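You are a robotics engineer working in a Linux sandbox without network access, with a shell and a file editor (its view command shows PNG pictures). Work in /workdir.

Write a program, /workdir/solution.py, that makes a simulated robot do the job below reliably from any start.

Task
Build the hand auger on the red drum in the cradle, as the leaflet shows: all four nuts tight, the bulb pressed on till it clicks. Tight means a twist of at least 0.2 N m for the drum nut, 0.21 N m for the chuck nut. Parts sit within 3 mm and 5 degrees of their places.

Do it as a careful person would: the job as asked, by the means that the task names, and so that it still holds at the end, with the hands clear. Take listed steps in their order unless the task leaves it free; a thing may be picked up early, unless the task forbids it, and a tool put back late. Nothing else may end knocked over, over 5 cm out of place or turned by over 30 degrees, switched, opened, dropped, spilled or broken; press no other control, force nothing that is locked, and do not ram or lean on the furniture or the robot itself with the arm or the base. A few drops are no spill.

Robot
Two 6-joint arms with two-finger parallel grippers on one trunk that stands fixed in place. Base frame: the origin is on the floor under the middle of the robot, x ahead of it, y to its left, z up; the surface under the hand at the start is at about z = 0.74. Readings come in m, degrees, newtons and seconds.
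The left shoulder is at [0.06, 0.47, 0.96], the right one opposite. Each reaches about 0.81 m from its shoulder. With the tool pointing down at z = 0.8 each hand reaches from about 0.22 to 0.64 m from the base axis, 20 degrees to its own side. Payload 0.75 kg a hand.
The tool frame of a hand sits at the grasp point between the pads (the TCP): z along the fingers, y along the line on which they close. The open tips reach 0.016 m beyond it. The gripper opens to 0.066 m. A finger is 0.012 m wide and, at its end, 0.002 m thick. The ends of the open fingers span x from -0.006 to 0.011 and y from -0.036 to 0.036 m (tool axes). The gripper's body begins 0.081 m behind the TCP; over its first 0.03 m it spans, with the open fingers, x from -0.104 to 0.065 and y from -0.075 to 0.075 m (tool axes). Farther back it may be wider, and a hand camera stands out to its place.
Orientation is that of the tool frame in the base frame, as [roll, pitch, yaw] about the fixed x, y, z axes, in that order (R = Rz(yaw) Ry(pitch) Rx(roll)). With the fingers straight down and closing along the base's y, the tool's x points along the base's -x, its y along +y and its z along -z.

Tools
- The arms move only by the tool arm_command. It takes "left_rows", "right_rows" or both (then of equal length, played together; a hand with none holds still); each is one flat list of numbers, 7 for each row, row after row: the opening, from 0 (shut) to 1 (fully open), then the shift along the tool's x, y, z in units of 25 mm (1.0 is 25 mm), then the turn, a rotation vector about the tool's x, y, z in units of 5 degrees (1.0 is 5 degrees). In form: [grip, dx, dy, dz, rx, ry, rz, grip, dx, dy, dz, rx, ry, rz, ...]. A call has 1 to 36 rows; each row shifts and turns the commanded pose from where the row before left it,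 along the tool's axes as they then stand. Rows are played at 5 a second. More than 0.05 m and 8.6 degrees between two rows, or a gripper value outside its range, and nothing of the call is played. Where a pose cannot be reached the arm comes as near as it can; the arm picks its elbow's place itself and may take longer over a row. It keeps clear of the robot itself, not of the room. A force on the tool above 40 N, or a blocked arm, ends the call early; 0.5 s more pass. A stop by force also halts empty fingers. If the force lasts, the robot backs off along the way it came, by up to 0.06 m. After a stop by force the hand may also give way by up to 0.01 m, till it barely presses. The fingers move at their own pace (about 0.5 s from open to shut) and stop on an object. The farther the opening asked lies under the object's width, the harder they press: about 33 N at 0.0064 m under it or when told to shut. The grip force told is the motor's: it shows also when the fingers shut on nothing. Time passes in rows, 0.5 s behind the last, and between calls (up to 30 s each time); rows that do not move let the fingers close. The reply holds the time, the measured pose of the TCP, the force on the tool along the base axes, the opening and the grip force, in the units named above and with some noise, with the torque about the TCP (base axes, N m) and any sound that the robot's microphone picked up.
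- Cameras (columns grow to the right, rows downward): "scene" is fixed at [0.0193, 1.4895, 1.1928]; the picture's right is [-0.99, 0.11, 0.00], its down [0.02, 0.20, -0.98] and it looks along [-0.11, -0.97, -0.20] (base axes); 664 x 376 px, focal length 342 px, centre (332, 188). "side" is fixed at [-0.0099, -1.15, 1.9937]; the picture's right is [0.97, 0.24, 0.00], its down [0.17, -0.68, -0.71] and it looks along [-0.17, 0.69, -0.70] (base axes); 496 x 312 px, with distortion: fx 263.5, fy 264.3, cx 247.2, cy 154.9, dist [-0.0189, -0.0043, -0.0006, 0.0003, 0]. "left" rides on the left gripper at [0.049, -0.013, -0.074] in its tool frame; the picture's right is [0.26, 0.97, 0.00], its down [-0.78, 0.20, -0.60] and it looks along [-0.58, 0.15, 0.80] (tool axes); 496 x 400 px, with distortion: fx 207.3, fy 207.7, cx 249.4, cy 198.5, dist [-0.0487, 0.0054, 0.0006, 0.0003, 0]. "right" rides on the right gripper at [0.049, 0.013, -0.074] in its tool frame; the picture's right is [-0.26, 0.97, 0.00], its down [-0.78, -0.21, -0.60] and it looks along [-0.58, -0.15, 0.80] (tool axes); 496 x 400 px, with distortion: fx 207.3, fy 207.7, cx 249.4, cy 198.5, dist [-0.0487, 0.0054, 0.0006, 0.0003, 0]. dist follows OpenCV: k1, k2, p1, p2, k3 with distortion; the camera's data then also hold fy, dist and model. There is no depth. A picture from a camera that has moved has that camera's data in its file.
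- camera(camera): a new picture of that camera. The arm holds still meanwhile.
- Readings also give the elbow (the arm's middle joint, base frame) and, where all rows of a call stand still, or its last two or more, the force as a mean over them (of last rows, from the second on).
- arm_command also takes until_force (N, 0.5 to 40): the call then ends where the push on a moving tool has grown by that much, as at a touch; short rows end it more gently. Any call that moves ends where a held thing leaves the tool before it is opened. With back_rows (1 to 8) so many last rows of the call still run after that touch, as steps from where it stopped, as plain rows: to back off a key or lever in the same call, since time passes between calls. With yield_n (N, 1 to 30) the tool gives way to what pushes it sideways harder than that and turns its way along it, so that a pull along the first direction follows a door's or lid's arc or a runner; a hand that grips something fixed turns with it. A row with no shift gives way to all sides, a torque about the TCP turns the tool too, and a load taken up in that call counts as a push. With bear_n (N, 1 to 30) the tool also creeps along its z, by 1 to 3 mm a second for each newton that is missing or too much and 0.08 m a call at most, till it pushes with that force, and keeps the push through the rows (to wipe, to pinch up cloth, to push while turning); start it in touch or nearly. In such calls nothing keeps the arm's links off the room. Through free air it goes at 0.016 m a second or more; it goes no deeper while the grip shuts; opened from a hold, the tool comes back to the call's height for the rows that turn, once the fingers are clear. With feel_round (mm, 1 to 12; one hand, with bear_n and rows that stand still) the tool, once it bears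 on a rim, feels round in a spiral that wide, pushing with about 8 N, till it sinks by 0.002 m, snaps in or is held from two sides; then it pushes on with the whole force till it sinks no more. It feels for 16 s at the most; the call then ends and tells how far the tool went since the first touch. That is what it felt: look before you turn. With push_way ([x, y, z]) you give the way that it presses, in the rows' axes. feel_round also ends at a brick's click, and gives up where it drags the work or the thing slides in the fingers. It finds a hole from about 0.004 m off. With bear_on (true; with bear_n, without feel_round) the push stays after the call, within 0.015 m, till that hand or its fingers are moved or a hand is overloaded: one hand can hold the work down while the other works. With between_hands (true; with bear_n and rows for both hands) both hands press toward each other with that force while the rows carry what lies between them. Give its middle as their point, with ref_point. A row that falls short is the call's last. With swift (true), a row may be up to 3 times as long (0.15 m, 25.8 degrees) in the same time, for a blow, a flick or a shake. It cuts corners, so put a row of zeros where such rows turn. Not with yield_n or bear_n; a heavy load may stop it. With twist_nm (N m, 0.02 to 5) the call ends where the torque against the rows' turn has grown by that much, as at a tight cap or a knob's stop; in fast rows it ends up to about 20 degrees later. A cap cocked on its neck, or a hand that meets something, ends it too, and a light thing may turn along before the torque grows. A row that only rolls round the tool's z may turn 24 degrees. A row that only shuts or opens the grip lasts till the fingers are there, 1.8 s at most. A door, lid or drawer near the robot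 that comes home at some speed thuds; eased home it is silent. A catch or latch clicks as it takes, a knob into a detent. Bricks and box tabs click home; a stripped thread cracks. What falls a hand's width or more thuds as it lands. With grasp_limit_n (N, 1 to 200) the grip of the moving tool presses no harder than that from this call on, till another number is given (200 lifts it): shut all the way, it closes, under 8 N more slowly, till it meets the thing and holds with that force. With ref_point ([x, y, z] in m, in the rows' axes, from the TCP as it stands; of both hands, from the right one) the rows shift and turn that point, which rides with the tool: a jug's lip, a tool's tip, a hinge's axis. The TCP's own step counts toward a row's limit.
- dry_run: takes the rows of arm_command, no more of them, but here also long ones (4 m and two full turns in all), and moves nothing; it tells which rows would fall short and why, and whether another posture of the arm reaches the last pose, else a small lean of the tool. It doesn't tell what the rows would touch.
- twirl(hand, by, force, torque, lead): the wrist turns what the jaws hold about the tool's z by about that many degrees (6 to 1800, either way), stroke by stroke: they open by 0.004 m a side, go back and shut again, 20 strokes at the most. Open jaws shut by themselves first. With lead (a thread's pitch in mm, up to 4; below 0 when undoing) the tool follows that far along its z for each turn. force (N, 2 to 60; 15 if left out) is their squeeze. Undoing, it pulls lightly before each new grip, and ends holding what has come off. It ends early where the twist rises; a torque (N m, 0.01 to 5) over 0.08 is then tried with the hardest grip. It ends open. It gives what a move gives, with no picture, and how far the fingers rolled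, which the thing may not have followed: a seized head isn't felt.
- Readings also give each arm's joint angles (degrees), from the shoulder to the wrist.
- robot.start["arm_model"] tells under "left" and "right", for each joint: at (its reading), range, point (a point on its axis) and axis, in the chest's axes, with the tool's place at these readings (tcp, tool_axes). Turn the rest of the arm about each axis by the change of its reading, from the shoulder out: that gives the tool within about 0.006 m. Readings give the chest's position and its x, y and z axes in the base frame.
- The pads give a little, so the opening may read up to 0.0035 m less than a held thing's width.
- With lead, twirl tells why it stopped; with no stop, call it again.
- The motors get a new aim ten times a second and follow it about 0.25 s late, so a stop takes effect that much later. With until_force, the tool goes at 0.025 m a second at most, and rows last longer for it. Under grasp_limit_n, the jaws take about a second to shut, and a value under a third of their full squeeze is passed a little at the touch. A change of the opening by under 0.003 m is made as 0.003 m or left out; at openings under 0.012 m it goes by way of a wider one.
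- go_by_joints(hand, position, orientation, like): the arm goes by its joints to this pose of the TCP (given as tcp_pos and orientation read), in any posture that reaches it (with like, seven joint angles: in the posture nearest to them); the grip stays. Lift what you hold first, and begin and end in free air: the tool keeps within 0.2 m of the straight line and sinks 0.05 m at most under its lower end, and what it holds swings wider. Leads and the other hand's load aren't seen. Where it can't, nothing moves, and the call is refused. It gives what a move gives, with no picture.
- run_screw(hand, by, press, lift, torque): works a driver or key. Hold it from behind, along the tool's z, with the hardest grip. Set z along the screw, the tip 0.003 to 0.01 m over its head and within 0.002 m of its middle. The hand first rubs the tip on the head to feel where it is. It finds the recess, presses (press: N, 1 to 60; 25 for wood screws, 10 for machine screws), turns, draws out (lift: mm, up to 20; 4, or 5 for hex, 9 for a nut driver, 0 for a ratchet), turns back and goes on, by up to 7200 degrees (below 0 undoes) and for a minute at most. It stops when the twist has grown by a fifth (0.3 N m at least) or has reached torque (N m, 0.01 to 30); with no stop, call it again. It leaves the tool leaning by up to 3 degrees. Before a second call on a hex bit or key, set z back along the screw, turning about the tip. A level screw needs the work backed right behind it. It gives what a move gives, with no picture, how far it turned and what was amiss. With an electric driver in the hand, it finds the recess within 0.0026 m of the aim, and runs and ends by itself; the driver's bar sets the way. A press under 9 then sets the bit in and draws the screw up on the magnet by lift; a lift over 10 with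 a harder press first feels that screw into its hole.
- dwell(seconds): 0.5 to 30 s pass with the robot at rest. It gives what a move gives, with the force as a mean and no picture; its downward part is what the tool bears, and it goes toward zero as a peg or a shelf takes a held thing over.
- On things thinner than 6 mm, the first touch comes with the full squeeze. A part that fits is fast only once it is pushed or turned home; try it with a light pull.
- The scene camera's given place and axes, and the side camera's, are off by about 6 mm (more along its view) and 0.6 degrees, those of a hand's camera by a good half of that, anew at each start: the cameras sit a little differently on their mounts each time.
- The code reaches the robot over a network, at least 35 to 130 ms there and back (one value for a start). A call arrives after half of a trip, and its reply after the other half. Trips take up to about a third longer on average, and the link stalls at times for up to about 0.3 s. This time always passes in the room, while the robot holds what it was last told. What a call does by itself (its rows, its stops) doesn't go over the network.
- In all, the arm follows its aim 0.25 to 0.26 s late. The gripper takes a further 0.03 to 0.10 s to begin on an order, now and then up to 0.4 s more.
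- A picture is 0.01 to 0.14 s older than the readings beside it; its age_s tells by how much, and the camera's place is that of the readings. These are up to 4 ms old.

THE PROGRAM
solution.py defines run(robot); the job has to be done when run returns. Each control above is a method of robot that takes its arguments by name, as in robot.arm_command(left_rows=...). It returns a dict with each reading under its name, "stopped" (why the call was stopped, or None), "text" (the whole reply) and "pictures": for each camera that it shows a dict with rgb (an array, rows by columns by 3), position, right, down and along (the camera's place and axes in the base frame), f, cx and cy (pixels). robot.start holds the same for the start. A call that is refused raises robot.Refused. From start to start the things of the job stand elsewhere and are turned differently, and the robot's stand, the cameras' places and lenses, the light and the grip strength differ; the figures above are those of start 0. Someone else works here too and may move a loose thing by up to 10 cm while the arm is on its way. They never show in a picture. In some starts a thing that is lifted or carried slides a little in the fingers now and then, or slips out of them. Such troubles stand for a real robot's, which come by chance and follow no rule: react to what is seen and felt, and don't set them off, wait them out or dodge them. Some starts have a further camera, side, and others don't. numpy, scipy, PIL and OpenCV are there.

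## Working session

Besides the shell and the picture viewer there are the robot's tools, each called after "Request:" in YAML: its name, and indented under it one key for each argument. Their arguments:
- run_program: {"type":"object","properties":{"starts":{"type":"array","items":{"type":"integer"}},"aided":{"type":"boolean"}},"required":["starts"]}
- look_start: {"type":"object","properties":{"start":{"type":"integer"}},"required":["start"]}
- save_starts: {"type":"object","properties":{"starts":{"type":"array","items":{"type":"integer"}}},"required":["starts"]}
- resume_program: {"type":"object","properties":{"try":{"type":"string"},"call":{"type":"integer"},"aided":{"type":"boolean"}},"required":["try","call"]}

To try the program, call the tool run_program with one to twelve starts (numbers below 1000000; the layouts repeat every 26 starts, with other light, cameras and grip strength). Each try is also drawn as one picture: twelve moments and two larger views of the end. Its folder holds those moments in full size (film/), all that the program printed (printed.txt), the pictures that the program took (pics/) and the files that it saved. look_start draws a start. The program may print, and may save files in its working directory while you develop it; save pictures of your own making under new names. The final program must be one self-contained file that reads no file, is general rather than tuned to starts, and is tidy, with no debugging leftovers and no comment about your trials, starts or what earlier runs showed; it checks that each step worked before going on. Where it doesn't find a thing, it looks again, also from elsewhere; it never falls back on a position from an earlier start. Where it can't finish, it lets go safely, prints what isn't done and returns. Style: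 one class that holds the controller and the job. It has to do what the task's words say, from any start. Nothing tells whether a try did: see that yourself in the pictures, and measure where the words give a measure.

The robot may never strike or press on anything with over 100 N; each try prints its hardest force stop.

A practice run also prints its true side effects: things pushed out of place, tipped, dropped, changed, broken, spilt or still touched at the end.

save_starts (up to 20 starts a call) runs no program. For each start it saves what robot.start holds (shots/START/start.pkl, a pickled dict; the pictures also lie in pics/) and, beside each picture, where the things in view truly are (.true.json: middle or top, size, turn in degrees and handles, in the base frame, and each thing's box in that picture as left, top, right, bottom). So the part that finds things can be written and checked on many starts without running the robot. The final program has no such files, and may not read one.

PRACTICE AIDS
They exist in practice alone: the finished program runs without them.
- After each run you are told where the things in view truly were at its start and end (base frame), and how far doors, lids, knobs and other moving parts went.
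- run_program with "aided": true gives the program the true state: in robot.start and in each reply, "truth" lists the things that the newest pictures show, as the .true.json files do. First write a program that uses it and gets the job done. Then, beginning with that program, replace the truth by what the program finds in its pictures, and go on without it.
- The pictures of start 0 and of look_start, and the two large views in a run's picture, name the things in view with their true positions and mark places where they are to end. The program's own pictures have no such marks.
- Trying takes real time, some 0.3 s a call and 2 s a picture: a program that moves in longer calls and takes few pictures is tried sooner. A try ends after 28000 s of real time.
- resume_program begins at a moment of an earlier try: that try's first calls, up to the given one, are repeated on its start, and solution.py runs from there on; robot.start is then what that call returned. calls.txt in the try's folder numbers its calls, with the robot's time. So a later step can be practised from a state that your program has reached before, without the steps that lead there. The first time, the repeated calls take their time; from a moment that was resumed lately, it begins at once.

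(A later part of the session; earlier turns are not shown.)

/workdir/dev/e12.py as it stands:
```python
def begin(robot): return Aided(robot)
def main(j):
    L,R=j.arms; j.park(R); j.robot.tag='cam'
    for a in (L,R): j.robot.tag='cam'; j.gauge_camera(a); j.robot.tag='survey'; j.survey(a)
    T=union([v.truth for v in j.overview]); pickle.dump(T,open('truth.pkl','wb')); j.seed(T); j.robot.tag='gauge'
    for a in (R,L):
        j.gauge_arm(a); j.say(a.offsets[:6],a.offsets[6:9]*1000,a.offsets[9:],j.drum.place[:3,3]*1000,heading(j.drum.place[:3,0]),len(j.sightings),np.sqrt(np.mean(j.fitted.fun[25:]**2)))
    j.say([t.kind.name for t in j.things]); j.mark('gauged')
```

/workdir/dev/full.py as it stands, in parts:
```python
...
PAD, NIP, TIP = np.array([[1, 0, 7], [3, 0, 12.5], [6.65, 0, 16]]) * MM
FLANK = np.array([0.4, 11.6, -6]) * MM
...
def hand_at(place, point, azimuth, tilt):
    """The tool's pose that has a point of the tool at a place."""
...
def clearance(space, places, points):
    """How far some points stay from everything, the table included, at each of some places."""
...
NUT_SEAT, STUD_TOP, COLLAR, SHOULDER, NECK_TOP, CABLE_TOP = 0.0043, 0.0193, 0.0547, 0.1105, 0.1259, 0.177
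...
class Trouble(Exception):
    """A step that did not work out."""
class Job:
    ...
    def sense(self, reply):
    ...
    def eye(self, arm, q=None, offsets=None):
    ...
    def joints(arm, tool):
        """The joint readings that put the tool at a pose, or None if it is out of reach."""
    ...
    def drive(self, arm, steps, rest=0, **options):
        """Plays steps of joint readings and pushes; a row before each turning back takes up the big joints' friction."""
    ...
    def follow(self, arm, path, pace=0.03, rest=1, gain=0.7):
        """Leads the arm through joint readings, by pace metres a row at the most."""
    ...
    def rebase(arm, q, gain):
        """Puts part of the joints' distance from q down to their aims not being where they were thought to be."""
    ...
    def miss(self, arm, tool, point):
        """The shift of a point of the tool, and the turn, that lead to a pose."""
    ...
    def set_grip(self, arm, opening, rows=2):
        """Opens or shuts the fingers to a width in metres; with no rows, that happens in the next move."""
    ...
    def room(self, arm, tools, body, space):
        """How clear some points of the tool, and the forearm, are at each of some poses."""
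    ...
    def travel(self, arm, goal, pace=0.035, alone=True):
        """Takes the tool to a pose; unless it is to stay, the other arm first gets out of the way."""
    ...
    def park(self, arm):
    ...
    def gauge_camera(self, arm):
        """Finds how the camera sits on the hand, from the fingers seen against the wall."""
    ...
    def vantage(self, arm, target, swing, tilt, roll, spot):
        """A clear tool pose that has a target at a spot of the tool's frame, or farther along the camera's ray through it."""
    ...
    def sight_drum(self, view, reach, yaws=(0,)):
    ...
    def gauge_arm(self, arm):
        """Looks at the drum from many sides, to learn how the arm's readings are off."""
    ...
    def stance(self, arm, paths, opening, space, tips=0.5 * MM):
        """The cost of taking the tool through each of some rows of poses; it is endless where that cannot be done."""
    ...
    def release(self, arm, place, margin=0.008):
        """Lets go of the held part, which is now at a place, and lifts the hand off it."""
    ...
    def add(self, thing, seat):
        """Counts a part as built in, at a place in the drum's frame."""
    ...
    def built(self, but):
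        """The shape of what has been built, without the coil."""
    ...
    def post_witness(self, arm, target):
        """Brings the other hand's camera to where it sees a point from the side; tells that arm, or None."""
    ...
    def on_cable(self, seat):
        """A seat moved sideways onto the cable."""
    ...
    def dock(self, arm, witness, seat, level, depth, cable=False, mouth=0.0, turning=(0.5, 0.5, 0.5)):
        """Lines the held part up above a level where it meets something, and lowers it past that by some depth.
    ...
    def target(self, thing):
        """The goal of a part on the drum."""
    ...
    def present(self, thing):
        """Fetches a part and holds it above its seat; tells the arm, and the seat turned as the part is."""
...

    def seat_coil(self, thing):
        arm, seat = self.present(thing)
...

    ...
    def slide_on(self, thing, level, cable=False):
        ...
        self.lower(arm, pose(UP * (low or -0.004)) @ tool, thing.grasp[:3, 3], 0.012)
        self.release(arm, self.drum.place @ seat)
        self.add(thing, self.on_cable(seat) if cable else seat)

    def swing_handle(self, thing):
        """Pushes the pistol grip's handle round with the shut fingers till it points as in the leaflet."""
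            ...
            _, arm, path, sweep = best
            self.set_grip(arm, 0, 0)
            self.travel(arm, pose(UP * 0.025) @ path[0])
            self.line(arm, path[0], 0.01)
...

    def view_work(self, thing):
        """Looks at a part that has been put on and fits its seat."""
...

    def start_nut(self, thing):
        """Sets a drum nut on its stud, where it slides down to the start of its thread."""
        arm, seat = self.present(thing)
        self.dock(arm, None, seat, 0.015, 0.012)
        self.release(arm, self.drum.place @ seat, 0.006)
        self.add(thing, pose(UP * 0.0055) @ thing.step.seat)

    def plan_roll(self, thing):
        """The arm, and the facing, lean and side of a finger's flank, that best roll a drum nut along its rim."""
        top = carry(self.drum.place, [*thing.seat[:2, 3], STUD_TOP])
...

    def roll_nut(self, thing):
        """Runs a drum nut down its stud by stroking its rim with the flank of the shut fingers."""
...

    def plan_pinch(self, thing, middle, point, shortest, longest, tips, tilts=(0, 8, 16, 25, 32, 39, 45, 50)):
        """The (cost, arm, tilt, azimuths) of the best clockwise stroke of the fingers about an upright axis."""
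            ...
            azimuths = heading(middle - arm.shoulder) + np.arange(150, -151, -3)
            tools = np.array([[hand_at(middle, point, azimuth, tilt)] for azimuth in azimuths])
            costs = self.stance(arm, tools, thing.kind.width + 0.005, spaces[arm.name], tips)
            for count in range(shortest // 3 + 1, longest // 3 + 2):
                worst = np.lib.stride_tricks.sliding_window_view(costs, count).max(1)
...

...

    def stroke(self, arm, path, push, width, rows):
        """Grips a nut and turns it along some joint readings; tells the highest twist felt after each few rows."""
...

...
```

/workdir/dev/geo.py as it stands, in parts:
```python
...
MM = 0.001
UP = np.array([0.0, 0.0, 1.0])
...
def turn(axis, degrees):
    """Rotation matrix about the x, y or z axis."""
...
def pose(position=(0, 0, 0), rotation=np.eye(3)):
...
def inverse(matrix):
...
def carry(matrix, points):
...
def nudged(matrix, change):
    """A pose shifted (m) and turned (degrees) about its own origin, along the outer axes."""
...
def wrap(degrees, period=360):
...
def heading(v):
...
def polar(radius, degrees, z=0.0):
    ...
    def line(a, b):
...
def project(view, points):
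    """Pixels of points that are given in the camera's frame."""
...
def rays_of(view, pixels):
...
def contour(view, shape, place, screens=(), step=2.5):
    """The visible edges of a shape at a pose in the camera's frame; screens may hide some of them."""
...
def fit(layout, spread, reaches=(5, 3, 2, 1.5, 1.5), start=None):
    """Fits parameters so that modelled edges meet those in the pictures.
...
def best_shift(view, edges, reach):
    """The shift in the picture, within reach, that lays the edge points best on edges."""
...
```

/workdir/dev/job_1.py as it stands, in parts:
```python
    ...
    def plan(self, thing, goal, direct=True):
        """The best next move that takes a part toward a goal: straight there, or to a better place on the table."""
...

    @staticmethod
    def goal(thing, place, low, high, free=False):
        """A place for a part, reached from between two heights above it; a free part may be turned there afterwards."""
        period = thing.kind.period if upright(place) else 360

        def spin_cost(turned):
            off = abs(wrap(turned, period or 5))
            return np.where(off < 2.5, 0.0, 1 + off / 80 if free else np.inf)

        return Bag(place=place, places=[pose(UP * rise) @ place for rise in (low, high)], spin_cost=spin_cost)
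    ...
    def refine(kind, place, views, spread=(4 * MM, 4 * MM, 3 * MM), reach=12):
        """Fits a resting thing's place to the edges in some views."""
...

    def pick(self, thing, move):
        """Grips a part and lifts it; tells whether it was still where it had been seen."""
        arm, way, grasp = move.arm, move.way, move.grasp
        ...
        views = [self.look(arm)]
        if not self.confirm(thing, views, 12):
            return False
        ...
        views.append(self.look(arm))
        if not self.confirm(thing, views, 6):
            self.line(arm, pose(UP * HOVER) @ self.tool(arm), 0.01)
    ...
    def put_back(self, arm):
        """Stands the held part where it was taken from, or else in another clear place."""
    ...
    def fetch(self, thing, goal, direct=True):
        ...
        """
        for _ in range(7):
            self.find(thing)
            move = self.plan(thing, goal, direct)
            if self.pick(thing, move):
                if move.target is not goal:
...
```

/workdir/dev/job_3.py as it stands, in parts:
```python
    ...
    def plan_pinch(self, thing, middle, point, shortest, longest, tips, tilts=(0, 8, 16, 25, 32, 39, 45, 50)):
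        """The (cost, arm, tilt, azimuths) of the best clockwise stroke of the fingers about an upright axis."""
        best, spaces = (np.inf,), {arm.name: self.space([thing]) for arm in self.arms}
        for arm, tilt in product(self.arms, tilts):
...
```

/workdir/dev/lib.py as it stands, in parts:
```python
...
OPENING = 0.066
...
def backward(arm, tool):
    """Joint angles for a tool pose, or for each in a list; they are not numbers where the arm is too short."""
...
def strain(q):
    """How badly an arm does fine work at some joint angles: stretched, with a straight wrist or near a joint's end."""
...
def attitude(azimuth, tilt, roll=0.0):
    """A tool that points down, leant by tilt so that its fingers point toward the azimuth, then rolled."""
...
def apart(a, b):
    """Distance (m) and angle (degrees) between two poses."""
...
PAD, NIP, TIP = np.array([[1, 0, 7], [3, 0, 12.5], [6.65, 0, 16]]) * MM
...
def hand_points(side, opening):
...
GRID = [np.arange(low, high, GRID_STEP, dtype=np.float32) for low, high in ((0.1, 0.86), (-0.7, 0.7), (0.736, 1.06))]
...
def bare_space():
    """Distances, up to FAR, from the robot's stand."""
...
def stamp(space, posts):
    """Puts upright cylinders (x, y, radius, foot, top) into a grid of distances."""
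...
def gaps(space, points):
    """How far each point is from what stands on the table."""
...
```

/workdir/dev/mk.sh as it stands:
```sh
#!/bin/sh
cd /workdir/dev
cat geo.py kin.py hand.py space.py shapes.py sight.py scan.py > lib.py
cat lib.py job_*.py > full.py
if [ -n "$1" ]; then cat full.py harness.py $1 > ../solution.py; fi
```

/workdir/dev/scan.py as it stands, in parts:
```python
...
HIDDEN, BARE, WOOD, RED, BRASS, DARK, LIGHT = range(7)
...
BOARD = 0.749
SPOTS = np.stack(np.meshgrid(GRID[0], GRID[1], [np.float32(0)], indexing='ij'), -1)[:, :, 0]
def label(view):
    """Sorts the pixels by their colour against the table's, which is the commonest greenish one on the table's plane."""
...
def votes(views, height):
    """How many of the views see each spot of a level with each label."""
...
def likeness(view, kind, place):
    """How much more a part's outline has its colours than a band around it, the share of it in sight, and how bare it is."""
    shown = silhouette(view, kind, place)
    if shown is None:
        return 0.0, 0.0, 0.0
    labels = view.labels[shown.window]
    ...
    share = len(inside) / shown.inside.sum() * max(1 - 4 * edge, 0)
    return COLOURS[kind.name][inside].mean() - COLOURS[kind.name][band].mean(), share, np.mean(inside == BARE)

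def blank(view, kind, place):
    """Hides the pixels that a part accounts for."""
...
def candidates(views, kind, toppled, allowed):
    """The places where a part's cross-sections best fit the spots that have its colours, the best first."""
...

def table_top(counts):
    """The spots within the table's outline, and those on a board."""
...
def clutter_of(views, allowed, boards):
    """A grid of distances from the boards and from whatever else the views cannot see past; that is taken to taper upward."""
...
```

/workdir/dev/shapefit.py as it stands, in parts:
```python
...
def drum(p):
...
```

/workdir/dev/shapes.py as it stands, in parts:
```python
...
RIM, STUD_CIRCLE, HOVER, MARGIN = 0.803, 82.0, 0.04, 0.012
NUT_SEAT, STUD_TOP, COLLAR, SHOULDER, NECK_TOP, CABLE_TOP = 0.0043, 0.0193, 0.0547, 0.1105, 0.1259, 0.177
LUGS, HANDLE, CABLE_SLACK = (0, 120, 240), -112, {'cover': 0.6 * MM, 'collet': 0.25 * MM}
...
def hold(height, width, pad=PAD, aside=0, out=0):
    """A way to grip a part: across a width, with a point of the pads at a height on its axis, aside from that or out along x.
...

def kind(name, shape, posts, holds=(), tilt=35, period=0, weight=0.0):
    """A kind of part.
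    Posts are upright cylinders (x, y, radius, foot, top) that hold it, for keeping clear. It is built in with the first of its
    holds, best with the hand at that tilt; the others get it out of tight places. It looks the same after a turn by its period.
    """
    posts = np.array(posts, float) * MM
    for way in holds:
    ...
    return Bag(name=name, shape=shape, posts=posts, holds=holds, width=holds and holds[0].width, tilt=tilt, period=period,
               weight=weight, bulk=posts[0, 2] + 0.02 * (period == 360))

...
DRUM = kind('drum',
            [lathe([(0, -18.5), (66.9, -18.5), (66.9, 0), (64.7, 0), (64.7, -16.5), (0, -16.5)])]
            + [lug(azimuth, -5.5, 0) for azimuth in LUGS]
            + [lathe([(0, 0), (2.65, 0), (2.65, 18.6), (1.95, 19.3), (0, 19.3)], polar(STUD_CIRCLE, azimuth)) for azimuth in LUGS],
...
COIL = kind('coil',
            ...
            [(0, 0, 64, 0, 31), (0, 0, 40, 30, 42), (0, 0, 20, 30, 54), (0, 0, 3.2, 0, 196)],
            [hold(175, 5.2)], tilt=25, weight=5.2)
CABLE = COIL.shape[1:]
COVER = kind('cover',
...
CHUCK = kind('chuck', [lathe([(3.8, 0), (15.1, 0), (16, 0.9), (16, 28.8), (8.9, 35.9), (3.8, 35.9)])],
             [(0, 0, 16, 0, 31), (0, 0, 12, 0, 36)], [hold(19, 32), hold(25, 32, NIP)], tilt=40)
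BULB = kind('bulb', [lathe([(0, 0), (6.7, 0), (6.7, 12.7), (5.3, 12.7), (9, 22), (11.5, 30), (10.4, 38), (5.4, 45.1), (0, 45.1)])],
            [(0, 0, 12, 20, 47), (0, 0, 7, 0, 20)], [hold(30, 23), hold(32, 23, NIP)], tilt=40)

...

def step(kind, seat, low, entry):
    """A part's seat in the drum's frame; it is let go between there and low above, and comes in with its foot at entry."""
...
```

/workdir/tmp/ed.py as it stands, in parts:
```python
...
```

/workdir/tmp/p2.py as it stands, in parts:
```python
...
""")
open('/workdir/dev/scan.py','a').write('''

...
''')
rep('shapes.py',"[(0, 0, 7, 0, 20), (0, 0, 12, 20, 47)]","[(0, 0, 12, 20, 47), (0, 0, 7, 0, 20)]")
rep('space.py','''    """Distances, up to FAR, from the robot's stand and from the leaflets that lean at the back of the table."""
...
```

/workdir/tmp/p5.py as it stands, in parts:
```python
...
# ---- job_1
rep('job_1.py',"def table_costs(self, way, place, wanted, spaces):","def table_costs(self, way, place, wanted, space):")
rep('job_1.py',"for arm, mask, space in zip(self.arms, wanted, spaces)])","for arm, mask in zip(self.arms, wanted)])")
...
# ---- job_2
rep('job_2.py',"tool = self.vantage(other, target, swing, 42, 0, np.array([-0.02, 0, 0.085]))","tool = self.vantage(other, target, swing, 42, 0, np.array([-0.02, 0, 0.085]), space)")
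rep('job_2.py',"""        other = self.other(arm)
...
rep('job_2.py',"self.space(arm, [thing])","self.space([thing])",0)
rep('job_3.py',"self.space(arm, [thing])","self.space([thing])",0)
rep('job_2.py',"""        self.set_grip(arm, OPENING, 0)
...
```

```bash
cd /workdir/tmp; cat > ../dev/job_4.py <<'E'

    # ------------------------------------------------------------ finding things

    def sweep(self, shift):
        """Pictures of the whole table from well above everything."""
        views, space = [], self.space()
        for arm in self.arms:
            for x, y, tilt in ((0.5, 0.34, 15), (0.49, 0.11, 18), (0.4, 0.09, 0), (0.28, 0.09, 0), (0.28, 0.34, 0), (0.4, 0.34, 0)):
                tools = np.array([pose([x - back, (y + shift) * arm.side, z], attitude(0, tilt))
                                  for z in (1.0, 1.03, 1.06) for back in (0, 0.02, 0.04)])
                costs = strain(backward(arm, pose(-arm.offsets[6:9]) @ tools) - arm.offsets[:6])
                fit_for_use = (costs < 2) & (self.room(arm, tools, hand_points(arm.side, OPENING), space) > 0.025)
                if fit_for_use.any():
                    views.append(self.look_from(arm, tools[fit_for_use.argmax()]))
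        return views

    def find_drum(self, views):
        """Tells the drum from the other red things, and takes the views that show it as its first sightings."""
        best = 0.55, None
        for view in views:
            label(view)
        for place in candidates(views, DRUM, False, True)[:3]:
            for view in best_views(DRUM, place, views)[:2]:
                found = sight(view, DRUM.shape, inverse(view.pose) @ place, 40, range(-60, 60, 6))
                if found.score > best[0] and abs((view.pose @ found.place)[2, 3] - RIM) < 0.03:
                    best = found.score, view.pose @ found.place
        if best[1] is not None:
            self.drum.place = pose([*best[1][:2, 3], RIM], turn('z', wrap(heading(best[1][:3, 0]), 120)))
            for view in views:
                if likeness(view, DRUM, self.drum.place)[1] > 0.6:
                    self.sight_drum(view, 40, range(-12, 13, 4))

    def spot(self, kind, views, allowed):
        """The best rated place of a part of some kind, standing or lying."""
        best = Bag(rating=0.0)
        for toppled in (False, True) if kind.posts[0, 2] < 0.02 else (False,):
            for place in candidates(views, kind, toppled, allowed)[:3 if toppled or kind.period else 6]:
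                raised = self.boards[tuple(np.searchsorted(GRID[k][:-1], place[k, 3]) for k in (0, 1))]
                best = max(best, weigh(kind, pose(UP * (BOARD - TABLE) * raised) @ place, views), key=lambda found: found.rating)
        return best

    def locate(self, views):
        """Finds the table, the loose parts and the clutter in some views; tells the parts about which it is in doubt."""
        for view in views:
            view.pose = self.eye(view.arm, view.q)
            label(view)
        self.table, self.boards = table_top(votes(views, TABLE + 0.004))
        fixed, doubtful = [thing for thing in self.things if thing.seat is not None], []
        allowed = self.table & (stamp(bare_space(), posts_of(DRUM, self.drum.place))[..., 2] > 0) & (abs(SPOTS[..., 1]) < 0.6)
        for view, thing in product(views, fixed):
            blank(view, thing.kind, thing.place)
        for thing in sorted((part for part in self.parts if part.seat is None), key=lambda part: -part.kind.bulk):
            found = self.spot(thing.kind, views, allowed)
            thing.place, thing.rating = found.place if found.rating > 0.4 else None, found.rating
            doubtful += [thing] * int(found.rating < 0.54)
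            for view in views if thing.place is not None else ():
                blank(view, thing.kind, thing.place)
        taken = stamp(bare_space(), np.vstack([posts_of(thing.kind, thing.place) for thing in self.things]))[..., :8].min(2) < 0.006
        self.clutter = clutter_of(views, self.table & ~taken, self.boards & ~taken)
        return doubtful

    def survey(self, wanted, views=()):
        """Looks over the table, again from elsewhere as long as one of some parts is in doubt."""
        views = list(views) or self.sweep(0)
        for shift in (0.08, -0.05, None):
            doubtful = self.locate(views)
            if shift is None or not any(thing is other for thing, other in product(wanted, doubtful)):
                return
            views += self.sweep(shift)

    def close_views(self, thing):
        """Two pictures of a loose part from close by, along clear lines of sight."""
        height, space, views = thing.kind.posts[:, 4].max(), self.space(), []
        middle = carry(thing.place, thing.kind.posts[:, :3].mean(0) * [1, 1, 0] + UP * 0.3 * height)
        spot, others = np.array([-0.02, 0, 0.05 + thing.kind.bulk + 0.25 * height + 0.02]), self.space([thing])
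        for arm in sorted(self.arms, key=lambda arm: np.linalg.norm(arm.shoulder - middle)):
            for swing, tilt in ((-30, 25), (30, 25), (0, 10), (-30, 45), (30, 45), (0, -15), (-65, 35), (65, 35), (0, 55)):
                tool = self.vantage(arm, middle, swing, tilt, 0, spot, space)
                if tool is not None and gaps(others, np.linspace(carry(tool, arm.mount[:3, 3]), middle, 20)[:-2]).min() > MM:
                    views.append(self.look_from(arm, tool))
                    label(views[-1])
                if len(views) == 2:
                    return views
        return views

    def find(self, thing):
        """Fits the places of a loose part and its neighbours from close by; if it is gone, the table is surveyed anew."""
        for _ in range(3):
            if thing.place is None:
                self.survey([thing])
            if thing.place is None:
                break
            views = self.close_views(thing)
            for other in (other for other in self.things if other is not thing):
                if other.seat is None and apart(other.place, thing.place)[0] < 0.08 + other.kind.bulk:
                    found = weigh(other.kind, other.place, views)
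                    other.place = found.place if found.rating > 0.55 else other.place
                for view in views:
                    blank(view, other.kind, other.place)
            near = np.linalg.norm(SPOTS[..., :2] - thing.place[:2, 3], axis=2) < 0.02 + thing.kind.bulk
            found = max(weigh(thing.kind, thing.place, views), self.spot(thing.kind, views, near), key=lambda found: found.rating)
            thing.place, thing.rating = found.place if found.rating > thing.kind.least else None, found.rating
            if thing.place is not None:
                return
        raise Trouble(f'the {thing.kind.name} is not to be seen')
E
cat > ../dev/job_5.py <<'E'

    # ------------------------------------------------------------ the whole job

    def prepare(self):
        """Gauges the cameras and the arms, and finds the drum and the parts."""
        for arm in self.arms:
            self.gauge_camera(arm)
        views = []
        for shift in (0, 0.08, -0.05):
            if self.drum.place is None:
                views += self.sweep(shift)
                self.find_drum(views)
        if self.drum.place is None:
            raise Trouble('the drum is not to be seen')
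        self.survey(self.parts[:2], views)
        for arm in self.arms[::-1]:
            self.gauge_arm(arm)
        self.survey(self.parts, views)

    def recover(self):
        """Takes the hands up and off the work, and stands on the table what one of them holds."""
        for arm in sorted(self.arms, key=lambda arm: bool(arm.held)):
            if arm.held:
                place = self.tool(arm) @ arm.held.grasp
                if np.hypot(*(place - self.drum.place)[:2, 3]) < 0.1:
                    step = arm.held.step
                    self.line(arm, pose(UP * max(RIM + step.seat[2, 3] + step.high - place[2, 3], 0)) @ self.tool(arm), 0.012)
                self.put_back(arm)
            elif not arm.parked:
                self.set_grip(arm, arm.opening + 0.006)
                self.follow(arm, [self.raised(arm, self.tool(arm), self.tool(arm)[2, 3] + rise) for rise in (0.015, 0.03)], 0.012)
            self.park(arm)

    def persist(self, action, *things):
        """Does a step; after trouble, it recovers and tries the step again."""
        for left in (2, 1, 0):
            try:
                return action(*things)
            except (Trouble, self.robot.Refused):
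                if not left:
                    raise
            try:
                self.recover()
            except Trouble:
                self.recover()

    def steps(self):
        coil, cover, *nuts, ring, grip, collet, chuck, bulb = self.parts
        return [('find the parts', self.prepare), ('move hemmed-in parts', self.gather), ('lay the coil in', self.seat_coil, coil),
                ('move hemmed-in parts', self.gather), ('put the cover on', self.seat_cover, cover),
                *[(f'run drum nut {k + 1} down', self.start_nut, nut) for k, nut in enumerate(nuts)],
                *[(f'tighten drum nut {k + 1}', self.fasten_nut, nut) for k, nut in enumerate(nuts)],
                ('put the thrust ring on', self.slide_on, ring), ('put the pistol grip on', self.slide_on, grip),
                ('point the pistol grip as in the leaflet', self.swing_handle, grip),
                ('put the collet on', self.slide_on, collet), ('put the chuck nut on', self.slide_on, chuck),
                ('tighten the chuck nut', self.screw_chuck, chuck), ('put the bulb on', self.set_bulb, bulb),
                ('press the bulb home', self.press_bulb, bulb)]

    def run(self):
        steps = self.steps()
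        try:
            while steps:
                self.persist(*steps[0][1:])
                steps.pop(0)
            print('The auger is built.')
        except (Trouble, self.robot.Refused) as trouble:
            print(f'Stopped: {trouble}. Not done:', '; '.join(step[0] for step in steps))
        for _ in range(2):
            try:
                return self.recover()
            except (Trouble, self.robot.Refused) as trouble:
                print(f'The hands are not clear yet: {trouble}.')
E
cat > p6.py <<'E'
from ed import *
s=open('/workdir/dev/scan.py').read()
new='''def refine(kind, place, views, reach):
    """Fits a resting thing's place, which may be off by some reach, to the edges in some views."""
    anchor, spread = UP * kind.posts[0, 3:].mean(), np.array([4, 4, 3]) * MM
    normal, offset = np.diag(1 / spread ** 2), np.zeros(3)
    for view in views:
        seen = inverse(view.pose) @ place
        edges, middle = contour(view, kind.shape, seen, view.screens), carry(seen, anchor)
        if len(edges.local) > 10:
            scale = view.focal[0] / np.linalg.norm(middle)
            ray = view.pose[:3, :3] @ rays_of(view, project(view, middle) + best_shift(view, edges, max(4, int(reach * scale)))[0])
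            across = (np.eye(3) - np.outer(ray, ray)) * scale ** 2
            normal += across
            offset += across @ (view.pose[:3, 3] - carry(place, anchor))

    def moved(x):
        return nudged(place @ pose(anchor), x) @ pose(-anchor)

    lean = 0.3 if upright(place) else 3
    found = fit(lambda x: [(view, kind.shape, inverse(view.pose) @ moved(x), view.screens) for view in views],
                [*spread, lean, lean, 0.001 if abs(place[2, 2]) > 0.95 and not kind.period else 4 + 2 * lean],
                (4, 3, 2, 1.5, 1.5), np.r_[np.linalg.solve(normal, offset), 0, 0, 0])
    found.place = moved(found.x)
    return found


def best_views(kind, place, views):
    """Up to four of some views that show a part at a place, the fullest and nearest first."""
    shares = np.array([likeness(view, kind, place)[1] for view in views])
    near = [np.linalg.norm(view.pose[:3, 3] - place[:3, 3]) for view in views]
    return [views[k] for k in np.argsort(near - shares)[:4] if shares[k] > 0.5 * shares.max()]


def weigh(kind, place, views):
    """Fits a guess at a part's place to the views that show it best, and rates the outcome by colours and edges."""
    views = best_views(kind, place, views)
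    if not views:
        return Bag(rating=0.0, place=place)
    if kind.period:
        middle = pose(carry(place, kind.posts[:, :3].mean(0) * [1, 1, 0]))
        guesses = [middle @ pose(rotation=turn('z', yaw)) @ inverse(middle) @ place
                   for yaw in (range(-60, 60, 6) if kind is COVER else range(-18, 19, 6))]
        place = max(guesses, key=lambda guess: sum(
            best_shift(view, contour(view, kind.shape, inverse(view.pose) @ guess, view.screens, 4), 20)[1] for view in views[:2]))
    found = refine(kind, place, views, 0.03 if kind.bulk > 0.03 else 0.007)
    colours, shares = np.array([likeness(view, kind, found.place) for view in views]).T
    found.colour = colours @ shares / (shares.sum() + 0.02)
    found.rating = (found.colour + found.score) / 2 - 0.05 * (not upright(place)) - 0.1 * (place[2, 2] < -0.5)
    return found


def table_top('''
open('/workdir/dev/scan.py','w').write(s.replace('def table_top(',new))
rep('scan.py',"than a band around it, the share of it in sight, and how bare it is.","than a band around it, and the share of it that is in sight.")
rep('scan.py',"return 0.0, 0.0, 0.0","return 0.0, 0.0",0)
rep('scan.py',", share, np.mean(inside == BARE)",", share")
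sub('job_1.py',"    @staticmethod\n    def refine(","    @staticmethod\n    def regrasped",'''    @staticmethod
    def confirm(thing, views, reach, least):
        """Fits a part's place to the views of the hand that is about to grip it; tells whether the last one shows it there."""
        found = refine(thing.kind, thing.place, views, reach)
        if found.scores[-1] > least:
            thing.place = found.place
        return found.scores[-1] > least

''')
rep('job_1.py','''    def pick(self, thing, move):
        """Grips a part and lifts it; tells whether it was still where it had been seen."""''','''    def pick(self, thing, move, least):
        """Grips a part and lifts it; tells whether it was still where it had been seen, by some least score of its edges."""''')
rep('job_1.py',"self.confirm(thing, views, 12)","self.confirm(thing, views, 0.007, least)")
rep('job_1.py',"self.confirm(thing, views, 6)","self.confirm(thing, views, 0.003, least)")
rep('job_1.py',"""        for _ in range(7):
            self.find(thing)
            move = self.plan(thing, goal, direct)
            if self.pick(thing, move):""","""        for attempt in range(7):
            self.find(thing)
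            move = self.plan(thing, goal, direct)
            if self.pick(thing, move, 0.8 * thing.kind.least / (1 + attempt / 3)):""")
rep('shapes.py',"period=0, weight=0.0):","period=0, weight=0.0, least=0.45):")
rep('shapes.py',"weight=weight, bulk","weight=weight, least=least, bulk")
rep('shapes.py',"It looks the same after a turn by its period.\n","It looks the same after a turn by its period.\n    A close look must rate it at least so well.\n")
rep('shapes.py',"hold(25, 32, NIP)], tilt=40)","hold(25, 32, NIP)], tilt=40, least=0.3)")
rep('shapes.py',"hold(32, 23, NIP)], tilt=40)","hold(32, 23, NIP)], tilt=40, least=0.33)")
rep('shapes.py',"tilt=25, weight=5.2)","tilt=25, weight=5.2, least=0.38)")
sub('shapes.py',"def step(kind",None,'''def step(kind, seat, low, entry, level=0.0):
    """A part's seat in the drum's frame, and the level at which it meets the first tight place.

    It is let go between its seat and low above that, and comes in with its foot at entry.
    """
    return Bag(kind=kind, seat=seat, low=low, high=entry - seat[2, 3], level=level)


STEPS = [step(COIL, pose(-UP * 0.019), 0, 0.036), step(COVER, pose(), 0, 0.195),
         *[step(NUT, pose(polar(STUD_CIRCLE * MM, azimuth, NUT_SEAT)), 0.007, 0.04) for azimuth in LUGS],
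         step(RING, pose(UP * COLLAR), 0.035, 0.192, SHOULDER),
         step(GRIP, pose(UP * (COLLAR + 0.0083), turn('z', HANDLE)), 0.02, 0.192, SHOULDER),
         step(COLLET, pose(UP * NECK_TOP), 0, 0.192, CABLE_TOP), step(CHUCK, pose(UP * SHOULDER), 0.008, 0.192, CABLE_TOP - 0.03),
         step(BULB, pose(UP * (CABLE_TOP - 0.0085)), 0, 0.196)]
''')
E
python3 p6.py; grep -n "slide_on" ../dev/e13.py ../dev/e12.py
```

```text
../dev/e13.py:20:    attempt(j,'ring',j.slide_on,ring,NECK_TOP); j.view_work(ring)
../dev/e13.py:21:    attempt(j,'grip',j.slide_on,grip,NECK_TOP)
../dev/e13.py:23:    attempt(j,'collet',j.slide_on,collet,CABLE_TOP,True); j.view_work(collet)
../dev/e13.py:24:    attempt(j,'chuck',j.slide_on,chuck,CABLE_TOP-.03); j.view_work(chuck)
```

```bash
cd /workdir/tmp; cat > p7.py <<'E'
from ed import *
rep('shapes.py',"0.192, SHOULDER)","0.192, NECK_TOP)",0)
sub('job_2.py',"    def seat_coil(","    def swing_handle",'''    def seated(self, thing, seat, slack=0.0025):
        """Looks whether a part sits at a seat or within some slack of it; if so it counts as built in."""
        place = thing.place
        self.add(thing, seat)
        if self.view_work(thing).scores[-1] > 0.8 * thing.kind.least and abs(thing.seat[2, 3] - seat[2, 3]) < slack:
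            self.add(thing, pose([*thing.seat[:2, 3], seat[2, 3]], thing.seat[:3, :3] if thing.kind is GRIP else seat[:3, :3]))
            return True
        thing.place, thing.seat = place, None
        return False

    def let_be(self, arm, seat, margin=0.008, slack=0.0025):
        """Lets go of the held part on the drum and checks that it has got to its seat."""
        thing = arm.held
        self.release(arm, self.drum.place @ seat, margin)
        if not self.seated(thing, seat, slack):
            thing.place = None
            raise Trouble(f'the {thing.kind.name} does not sit in its place')

    def seat_coil(self, thing):
        arm, seat = self.present(thing)
        tool, foot = self.drum.place @ seat @ inverse(thing.grasp), thing.grasp[:3, 3]
        for attempt in range(5):
            self.line(arm, pose(UP * 0.03) @ tool, 0.008)
            self.gauge_grasp(arm)
            tool = pose(polar(1.5 * MM * (attempt > 1), 120 * attempt)) @ self.drum.place @ seat @ inverse(thing.grasp)
            self.settle(arm, pose(UP * 0.026) @ tool, foot, 0.7 * MM, 2 * MM)
            if self.lower(arm, pose(-UP * 0.004) @ tool, foot, 0.012) < 0.014:
                return self.let_be(arm, seat, 0.025, 0.004)
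        raise Trouble('the coil does not go into the drum')

    def seat_cover(self, thing):
        arm, seat = self.present(thing)
        witness = self.post_witness(arm, self.drum.place[:3, 3] + UP * 0.07)
        tool = self.dock(arm, witness, seat, 0.13, 0.055, True, 0.06)
        self.lower(arm, pose(UP * 0.035) @ tool, thing.grasp[:3, 3])
        tool = self.dock(arm, witness, seat, 0.0205, 0.01, turning=(0.5, 0.5, 1.5))
        if self.lower(arm, pose(-UP * 0.004) @ tool, thing.grasp[:3, 3], 0.008) > 0.007:
            raise Trouble('the cover does not go down onto the drum')
        self.let_be(arm, np.eye(4), 0.012)

    def slide_on(self, thing):
        """Puts a part over the cable and slides it down to its seat."""
        arm, seat = self.present(thing)
        witness = self.post_witness(arm, self.drum.place[:3, 3] + UP * (thing.step.level - 0.015))
        tool = self.dock(arm, witness, seat, thing.step.level - seat[2, 3], 0.009, thing.kind is COLLET)
        body, space = hand_points(arm.side, thing.kind.width + 0.008), self.space()
        heights = np.arange(0, thing.step.low, 0.002)
        low = next((z for z in heights if clearance(space, pose(UP * z) @ tool[None], body) > 2 * MM), thing.step.low)
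        self.lower(arm, pose(UP * (low or -0.004)) @ tool, thing.grasp[:3, 3], 0.012)
        self.let_be(arm, pose(UP * 0.006 * (thing.kind is CHUCK)) @ seat, slack=0.004 if thing.kind is CHUCK else 0.003)

''')
rep('job_2.py',"""                self.release(arm, self.drum.place @ seat)
                return self.add(thing, self.on_cable(pose(UP * 0.0025) @ seat))""","""                return self.let_be(arm, self.on_cable(pose(UP * 0.0025) @ seat), slack=0.006)""")
sub('job_3.py',"    def start_nut(","    def plan_roll",'''    def start_nut(self, thing):
        """Sets a drum nut on its stud, where it slides down to the start of its thread, and runs it down."""
        if thing.seat is None:
            arm, seat = self.present(thing)
            self.dock(arm, None, seat, 0.015, 0.012)
            self.let_be(arm, pose(UP * 0.0055) @ thing.step.seat, 0.006, 0.003)
        self.roll_nut(thing)

''')
sub('job_3.py',"        self.set_grip(arm, 0, 0)\n        self.travel(arm, tool(first","    def plan_pinch",'''        def cycle(start, end):
            steps = [(end, 0.003, 0.0)] + [(along, 0.005, 0.0) for along in np.linspace(end, start, 3)] + [(start, -0.002, push / 2)]
            steps += [(along, -0.002, push) for along in np.linspace(start, end, 4)]
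            return [(self.joints(arm, tool(along, gap)), force) for along, gap, force in steps]

        self.park(self.other(arm))
        self.set_grip(arm, 0, 0)
        self.travel(arm, tool(last, 0.008, 0.025))
        site = self.inspect(arm, part=thing).site
        self.line(arm, tool(last, 0.007), 0.01)
        self.settle(arm, tool(last, 0.005), FLANK * [1, side, 1], MM, tries=2)
        long, short = cycle(first, last), cycle(first + 0.006, last - 0.006)
        for count in range(int(np.clip(thing.seat[2, 3] - NUT_SEAT - 0.001, 0, 0.0043) / 0.00085)):
            if not self.drive(arm, 3 * long[count == 0:] + long[:2] * 0):
                break
            self.drive(arm, long[:2])
            self.rebase(arm, long[1][0], 0.3)
        lags = []
        for _ in range(16):
            if not self.drive(arm, short):
                break
            lags.append(mm(self.miss(arm, self.tool(arm, short[-1][0]), FLANK * [1, side, 1])[:3] @ np.c_[polar(1, facing - 90), polar(1, facing)]))
        self.say('  lags', np.array(lags).T)
        self.drive(arm, short[:2])
        self.line(arm, tool(first, 0.01, 0.025), 0.012)
        self.add(thing, pose([*thing.seat[:2, 3], NUT_SEAT]))

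''')
rep('job_3.py',"""        for count in range(int(np.clip(thing.seat[2, 3] - NUT_SEAT - 0.001, 0, 0.0043) / 0.00085)):
            if not self.drive(arm, 3 * long[count == 0:] + long[:2] * 0):
                break
            self.drive(arm, long[:2])
            self.rebase(arm, long[1][0], 0.3)
""","""        for _ in range(int(np.clip(thing.seat[2, 3] - NUT_SEAT - 0.0007, 0, 0.0043) / 0.00085)):
            if not self.drive(arm, 3 * (long[2:] + long[:2])):
                break
            self.rebase(arm, long[1][0], 0.3)
""")
rep('job_3.py',"best, spaces = (np.inf,), {arm.name: self.space([thing]) for arm in self.arms}","best, space = (np.inf,), self.space([thing])")
rep('job_3.py',"""            tools = np.array([[hand_at(middle, point, azimuth, tilt)] for azimuth in azimuths])
            costs = self.stance(arm, tools, thing.kind.width + 0.005, spaces[arm.name], tips)
""","""            tools = np.array([[hand_at(middle + UP * rise, point, azimuth, tilt) for rise in (0, 0.03)] for azimuth in azimuths])
            costs = self.stance(arm, tools, thing.kind.width + 0.005, space, tips)
""")
sub('job_3.py',"    def stroke(",None,'''    def stroke(self, arm, path, push, rows):
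        """Turns the hand along some joint readings; tells the twist felt after each few rows."""
        twists = np.full(-(-len(path) // rows), -np.inf)
        for k in range(len(twists)):
            if not self.drive(arm, [(q, push) for q in path[k * rows:][:rows]]):
                break
            twists[k] = self.twist(arm)
        return twists

    def wrench(self, arm, thing, path, push, rows, idle):
        """Grips a nut and turns it, till the twist is ample or the fingers lose it; tells the twists beyond the idle ones."""
        self.set_grip(arm, 0, 3)
        twists = []
        for k, base in enumerate(idle):
            if arm.opening < thing.kind.width - 0.003 or max(twists, default=0) > 0.36:
                break
            twists.append(self.stroke(arm, path[k * rows:][:rows], push, rows)[0] - base)
        self.set_grip(arm, thing.kind.width + 0.008)
        return twists or [0.0]

    def tighten_nut(self, thing):
        """Tightens a drum nut with the fingertips; where the cover is in their way, they slide down it to the nut.

        It tells the highest twist, or none where the nut is not down yet.
        """
        top = carry(self.drum.place, [*thing.seat[:2, 3], STUD_TOP])
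        ways = [(*self.plan_pinch(thing, top - UP * depth, TIP, 9, 27, tips), aim, push)
                for depth, tips, aim, push in ((0.008, MM, 0.007, 0.0), (0.0025, -MM, 0.005, -3 * UP))]
        way = ways[int(ways[1][0] + 3 < ways[0][0])]
        if way[0] == np.inf:
            raise Trouble('a drum nut is out of reach')
        _, arm, tilt, azimuths, depth, push = way
        azimuths = np.linspace(azimuths[0], azimuths[-1], len(azimuths) // 2 + 2)

        def tool(azimuth, rise):
            return hand_at(top + UP * rise + polar(MM, azimuth), TIP, azimuth, tilt)

        def path(rise):
            return [self.joints(arm, tool(azimuth, rise)) for azimuth in azimuths[1:]]

        self.park(self.other(arm))
        self.set_grip(arm, NUT.width + 0.008, 0)
        self.travel(arm, tool(azimuths[0], 0.012))
        peaks, idle = [], self.stroke(arm, path(0.012), 0.0, 1)
        while len(peaks) < 3 or len(peaks) < 8 and sorted(peaks)[-2] < 0.25:
            self.line(arm, tool(azimuths[0], 0.007), 0.01)
            top = carry(self.inspect(arm, part=thing).site, [*thing.seat[:2, 3], STUD_TOP])
            if thing.seat[2, 3] > NUT_SEAT + 0.8 * MM or len(peaks) == 4 and max(peaks) < 0.12:
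                break
            self.settle(arm, tool(azimuths[0], 0.003), TIP, 0.7 * MM, tries=3)
            self.drive(arm, [(self.joints(arm, tool(azimuths[0], -rise)), push) for rise in (MM, depth, depth)])
            peaks.append(max(self.wrench(arm, thing, path(-depth), push, 1, idle)))
            self.line(arm, pose(UP * (depth + 0.006)) @ self.tool(arm), 0.008)
        self.line(arm, pose(UP * 0.02) @ self.tool(arm), 0.012)
        return max(peaks, default=0.0)

    def fasten_nut(self, thing):
        for _ in range(3):
            if self.tighten_nut(thing) > 0.2:
                return
            self.roll_nut(thing)
        raise Trouble('a drum nut does not get tight')

    def screw_chuck(self, thing):
        """Screws the chuck nut down, stroke by stroke, till it is tight."""
        middle = self.drum.place[:3, 3] + UP * (SHOULDER + 0.02)
        cost, *way = self.plan_pinch(thing, middle, PAD, 30, 180, 2 * MM)
        if cost == np.inf:
            raise Trouble('the chuck nut is out of reach')
        arm, tilt, azimuths = way
        azimuths, turned, hard = azimuths[::2], 0, 0
        self.park(self.other(arm))
        self.set_grip(arm, CHUCK.width + 0.012, 0)
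        self.travel(arm, hand_at(middle + UP * 0.03, PAD, azimuths[0], tilt))
        self.line(arm, hand_at(middle, PAD, azimuths[0], tilt), 0.012)
        middle = carry(self.inspect(arm, part=thing).site, UP * (SHOULDER + 0.02))
        path, rows, idle = [self.joints(arm, hand_at(middle, PAD, azimuth, tilt)) for azimuth in azimuths], 3, None
        while hard < 3 and turned < 3500:
            self.settle(arm, self.tool(arm, path[0]), PAD, MM, tries=2)
            if idle is None:
                idle = self.stroke(arm, path[1:], 0.0, rows)
                done = len(path)
            else:
                twists = self.wrench(arm, thing, path[1:], -1.5 * UP, rows, idle)
                done, hard = rows * len(twists), hard + 1 if np.percentile(twists, 70) > 0.17 else 0
            self.follow(arm, path[:done][::-1])
            turned += 6 * done
        self.line(arm, pose(UP * 0.03) @ self.tool(arm), 0.012)
        if hard < 3 or not self.seated(thing, thing.step.seat):
            raise Trouble('the chuck nut does not get tight')
''')
E
python3 p7.py; cat > ../dev/harness.py <<'E'
import os; os.environ["OMP_NUM_THREADS"]=os.environ["OPENBLAS_NUM_THREADS"]="1"

import pickle, time, sys, os, json, glob, traceback
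np.set_printoptions(precision=2, suppress=True, linewidth=170)
KINDS = {k.name: k for k in (DRUM, COIL, COVER, RING, GRIP, COLLET, NUT, CHUCK, BULB)}
NAMES = {'auger drum': DRUM, 'cable coil': COIL, 'drum cover': COVER, 'thrust ring': RING, 'pistol grip': GRIP, 'cable collet': COLLET,
         'drum nut': NUT, 'chuck nut': CHUCK, 'auger bulb': BULB}
def notes(j): return [l for l in j.reply['text'].split('\n') if l and not l.startswith(('left_', 'right_', 'chest', 'clock', 'left joints', 'right joints', 'taken', 'stopped', 'stops so'))]
class Spy:
    def __init__(s, robot, calls=0):
        s.robot = robot; s.start = robot.start; s.Refused = robot.Refused; s.calls = calls; s.log = []; s.truth = robot.start.get('truth'); s.tag = ''
    def __getattr__(s, name):
        def call(**kw):
            r = getattr(s.robot, name)(**kw); s.calls += 1
            if r.get('truth') is not None and name == 'camera': s.truth = r['truth']
            s.log.append(dict(n=s.calls, name=name, kw=kw, tag=s.tag, r={k: v for k, v in r.items() if k not in ('pictures',)}))
            if r.get('stopped'): print(f'  [{s.calls}] stopped:', r['stopped'][:100], flush=True)
            elif name != 'camera' and 'short' in r.get('text', ''): print(f'  [{s.calls}] short:', [l[:150] for l in r['text'].split('\n') if 'short' in l], flush=True)
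            for l in r.get('text', '').split('\n'):
                if 'sound' in l or 'heard' in l: print(f'  [{s.calls}]', l[:150], flush=True)
            return r
        return call
def mm(v): return (np.asarray(v) * 1000).round(1)
def r2(v): return np.round(v, 2)
def union(truths):
    out = []
    for T in truths:
        for t in T or []:
            if not any(o['name'] == t['name'] and np.allclose(o['centre'], t['centre'], atol=.004) for o in out): out.append(t)
    return out
def mid(k, p): return carry(p, UP * k.posts[:, 4].max() / 2)
def place_of(t):
    k = NAMES[t['name']]; c = np.array(t['centre']); p = np.r_[c[:2], t['foot_top_z'][0]]; yaw = t['yaw']
    if k is DRUM: return pose([c[0] - .012, c[1], RIM])
    if k is COVER: yaw += 90; p -= polar(.012, yaw)
    if k is GRIP: p -= polar(.0475, yaw)
    if t['tilt'] > 60: R = max((turn('z', yaw) @ turn('x', s * t['tilt']) for s in (1, -1)), key=lambda R: R[:2, 2] @ ((-1, -1) if k is COLLET else (1, 1))); return pose(c - R[:, 2] * t['size'][2] / 2, R)
    return pose(p, turn('z', yaw))
class Dev(Job):
    count = 0
    def __init__(s, robot):
        s.t0 = time.time(); s.c0 = time.process_time(); super().__init__(Spy(robot))
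    def look(s, arm):
        v = super().look(arm); v.n = s.robot.calls; v.tag = s.robot.tag; v.truth = s.robot.truth
        w = Bag(**vars(v)); w.rgb = v.rgb.astype(np.uint8); w.arm = arm.name; w.screens = None; w.tool = s.tool(arm); w.mount = arm.mount; w.offsets = arm.offsets
        w.things = [(t.kind.name, t.place.copy()) for t in s.things]; w.held = arm.held and (arm.held.kind.name, arm.held.grasp.copy())
        with open('views.pkl', 'ab') as f: pickle.dump(w, f)
        return v
    def say(s, *a): print(f'[{s.robot.calls} {s.reply["clock"]:.0f}s {time.time() - s.t0:.0f} {time.process_time() - s.c0:.0f}]', *a, flush=True)
    def dump(s): pickle.dump(s.robot.log, open('log.pkl', 'wb'))
    def mark(s, name):
        d = {k: v for k, v in vars(s).items() if k not in ('robot', 'reply', 'clutter')}; d['clutter'] = np.clip(s.clutter * 2000, -100, 127).round().astype(np.int8)
        import zlib; open(f'state_{name}.pkl', 'wb').write(zlib.compress(pickle.dumps((s.robot.calls, d)), 1)); s.say('MARK', name); s.dump()
    @classmethod
    def resume(c, robot, path):
        import zlib; s = c.__new__(c); calls, d = pickle.loads(zlib.decompress(open(path, 'rb').read())); vars(s).update(d); s.clutter = s.clutter.astype(np.float32) / 2000
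        s.robot = Spy(robot, calls); s.t0 = time.time(); s.c0 = time.process_time(); s.sense(robot.start); s.drum.kind = DRUM
        for t, st in zip(s.parts, STEPS):
            t.kind, t.step = st.kind, st
            if hasattr(t, 'hold'): t.hold = min(t.kind.holds, key=lambda w: abs(w.tools - t.hold.tools).sum())
        return s
    def thing(s, kind, k=0): return [t for t in s.parts if t.kind is kind][k]
    def near(s, kind, at, T=None):
        c = [t for t in T or s.robot.truth or [] if NAMES.get(t['name']) is kind]
        return min(c, key=lambda t: np.linalg.norm(np.array(t['centre']) - at)) if c else None
    def tru(s, kind, at):
        t = s.near(kind, at); return t and (t['centre'], t['yaw'], t['tilt'])
    def err(s, thing, T=None):
        if thing.place is None: return 'NONE'
        t = s.near(thing.kind, thing.place[:3, 3], T); up = round(np.degrees(np.arccos(np.clip(thing.place[2, 2], -1, 1))))
        return (f'up{up} ' if up > 3 else '') + (f'e{mm(mid(thing.kind, thing.place) - mid(thing.kind, place_of(t))).round()}' + (f' tilt{t["tilt"]}' if t['tilt'] > 3 else '') if t else '')
    def persist(s, action, *things):
        name = f'{s.count:02d}{action.__name__}'; s.robot.tag = name; s.say('=====', name, *[t.kind.name for t in things])
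        def noisy(*a):
            try: return action(*a)
            except (Trouble, s.robot.Refused) as e: s.say('TROUBLE', e, [f.name for f in traceback.extract_tb(e.__traceback__)][1:]); raise
        r = super().persist(noisy, *things); s.count += 1; s.mark(name[:2]); return r
    def steps(s): return super().steps()[s.count:getattr(s, 'upto', None)]
    def recover(s):
        e = sys.exc_info()[1]; s.say('recover', e or '', [a.held and a.held.kind.name for a in s.arms]); return super().recover()
    def find_drum(s, views):
        super().find_drum(views); s.say('drum', s.err(s.drum, union([v.truth for v in views])), s.drum.place is not None and (mm(s.drum.place[:3, 3]), r2(heading(s.drum.place[:3, 0]))), len(s.sightings))
    def locate(s, views):
        r = super().locate(views); T = union([v.truth for v in views][::-1])
        s.say('locate', len(views), ' | '.join(f'{t.kind.name} {t.rating:.2f} {s.err(t, T)}' for t in s.parts if t.seat is None)); return r
    def find(s, thing):
        p = thing.place; super().find(thing); s.say('find', thing.kind.name, 'moved', p is not None and mm((thing.place - p)[:3, 3]).round(), r2(thing.rating), s.err(thing))
    def plan(s, thing, goal, *a):
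        r = super().plan(thing, goal, *a); W = thing.place @ r.grasp
        s.say('plan', thing.kind.name, mm(thing.place[:3, 3]).round(), r.arm.name, 'cost', r2(r.cost), 'hold', [w is r.way for w in thing.kind.holds].index(True), 'tilt', round(np.degrees(np.arctan2(W[2, 0], W[2, 2])) % 360 - 180), 'az', round(wrap(heading(W[:3, 1]) - 90)), 'direct' if r.target is goal else ('via', mm(r.target.place[:3, 3]), r2(r.target.place[:3, 2]))); return r
    def confirm(s, thing, views, reach, least):
        p = thing.place[:3, 3]; f = refine(thing.kind, thing.place, views, reach); r = super().confirm(thing, views, reach, least); s.say('  confirm', r, mm(f.place[:3, 3] - p), r2(f.scores), s.err(thing)); return r
    def gauge_grasp(s, arm):
        r = super().gauge_grasp(arm); f = arm.held.fit; W = s.tool(arm) @ arm.held.grasp
        s.say('  grasp', mm(f.x[:3]), f.x[3:].round(1), r2(f.score), 'open', arm.opening, s.reply[arm.name + '_grip_force'], 'lean', np.degrees(W[:2, 2]).round(1), s.err(Bag(kind=arm.held.kind, place=W))); return r
    def inspect(s, arm, witness=None, part=None):
        f = super().inspect(arm, witness, part); x = f.x
        s.say('  inspect', mm(x[:3]), x[3:6].round(1), 'cable', mm(x[6:8]), *(('part', mm(x[8:11]), x[11:14].round(1)) if arm.held else ()), *(('wit', mm(x[14:17])) if witness else ()), r2(f.scores), *(('seat', mm(part.seat[2, 3]), s.tru(part.kind, part.place[:3, 3])) if part else ())); return f
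    def settle(s, arm, tool, point=PAD, *a, **k):
        r = super().settle(arm, tool, point, *a, **k); s.last_settle = mm(s.miss(arm, tool, point)[:3]); return r
    def lower(s, arm, goal, point, *a):
        r = super().lower(arm, goal, point, *a); s.say('  lower', s.last_settle if hasattr(s, 'last_settle') else '', '->', mm(s.miss(arm, goal, point)[:3]), 'foot z', mm((s.tool(arm) @ arm.held.grasp)[2, 3] - s.drum.place[2, 3]), 'F', s.reply[arm.name + '_force']); return r
    def bring(s, arm, goal):
        r = super().bring(arm, goal); s.say('  bring az', round(heading(s.tool(arm)[:3, 1]) - 90), 'q', arm.q.round(), 'turned', round(heading(r[:3, 0]))); return r
    def wrench(s, arm, thing, path, push, rows, idle):
        r = super().wrench(arm, thing, path, push, rows, idle); s.say('  wrench', r2(r), 'idle', r2(idle[[0, -1]]), s.last_open); return r
    def twist(s, arm):
        s.last_open = arm.opening; return super().twist(arm)
    last_open = 0
    def plan_roll(s, thing):
        r = super().plan_roll(thing); s.say('  plan roll', r[0].name, r2(r[1:])); return r
    def plan_pinch(s, *a):
        r = super().plan_pinch(*a); s.say('  plan pinch', r2(r[0]), *((r[1].name, r[2], r[3][[0, -1]].round()) if len(r) > 1 else ())); return r
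def run(robot):
    out = sys.stdout; sys.stdout = open('out.txt', 'w', buffering=1)
    j = begin(robot)
    try: main(j)
    except Exception: traceback.print_exc(file=sys.stdout); print('CRASH', file=out)
    finally: j.dump(); j.say('end'); sys.stdout = out; print('steps done', j.count)
E
cat > ../dev/e15.py <<'E'
def begin(robot): return Dev(robot)
def main(j): j.run()
E
../dev/mk.sh e15.py; cd ..; python3 -m pyflakes dev/full.py 2>/dev/null | head; python3 -c "
import pickle; s=pickle.load(open('shots/0/start.pkl','rb')); print({k:(v if k not in('pictures','arm_model','text') else type(v)) for k,v in s.items()}); print({k:v for k,v in s['pictures']['left'].items() if k!='rgb'})"
```

```text
{'stopped': None, 'text': <class 'str'>, 'clock': 0.0, 'left_tcp_pos': [0.3099, 0.1717, 1.0729], 'left_orientation': [179.4, -0.4, -180.0], 'left_force': [0.1, -0.4, 0.2], 'left_ft_torque': [-0.01, 0.02, 0.02], 'left_opening': 0.066, 'left_grip_force': 0.1, 'left_joint angles': [50.1, 6.4, 0.0, 79.6, 0.0, 94.8, 50.0], 'left_elbow': [0.119, 0.3991, 1.252], 'right_tcp_pos': [0.3429, -0.0876, 0.9884], 'right_orientation': [-179.4, -0.4, -179.9], 'right_force': [0.1, 0.2, 0.8], 'right_ft_torque': [-0.01, 0.0, 0.0], 'right_opening': 0.066, 'right_grip_force': 0.1, 'right_joint angles': [53.5, 24.6, 0.0, 69.3, 0.0, 86.9, 53.4], 'right_elbow': [0.1661, -0.3261, 1.2081], 'chest position': [-0.0, 0.0001, 0.9602], 'chest axes': [[1.0, 0.0, 0.0], [0.0, 1.0, 0.0], [0.0, 0.0, 1.0]], 'pictures': <class 'dict'>, 'arm_model': <class 'dict'>}
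{'position': array([0.2613, 0.1585, 1.147 ]), 'right': array([-0.2539,  0.9671,  0.0135]), 'down': array([0.7803, 0.1966, 0.5937]), 'along': array([ 0.5715,  0.1612, -0.8046]), 'f': 207.3, 'cx': 249.4, 'cy': 198.5, 'fy': 207.7, 'dist': array([-0.0487,  0.0054,  0.0006,  0.0003,  0.    ]), 'model': 'radial', 'age_s': 0.042}
```

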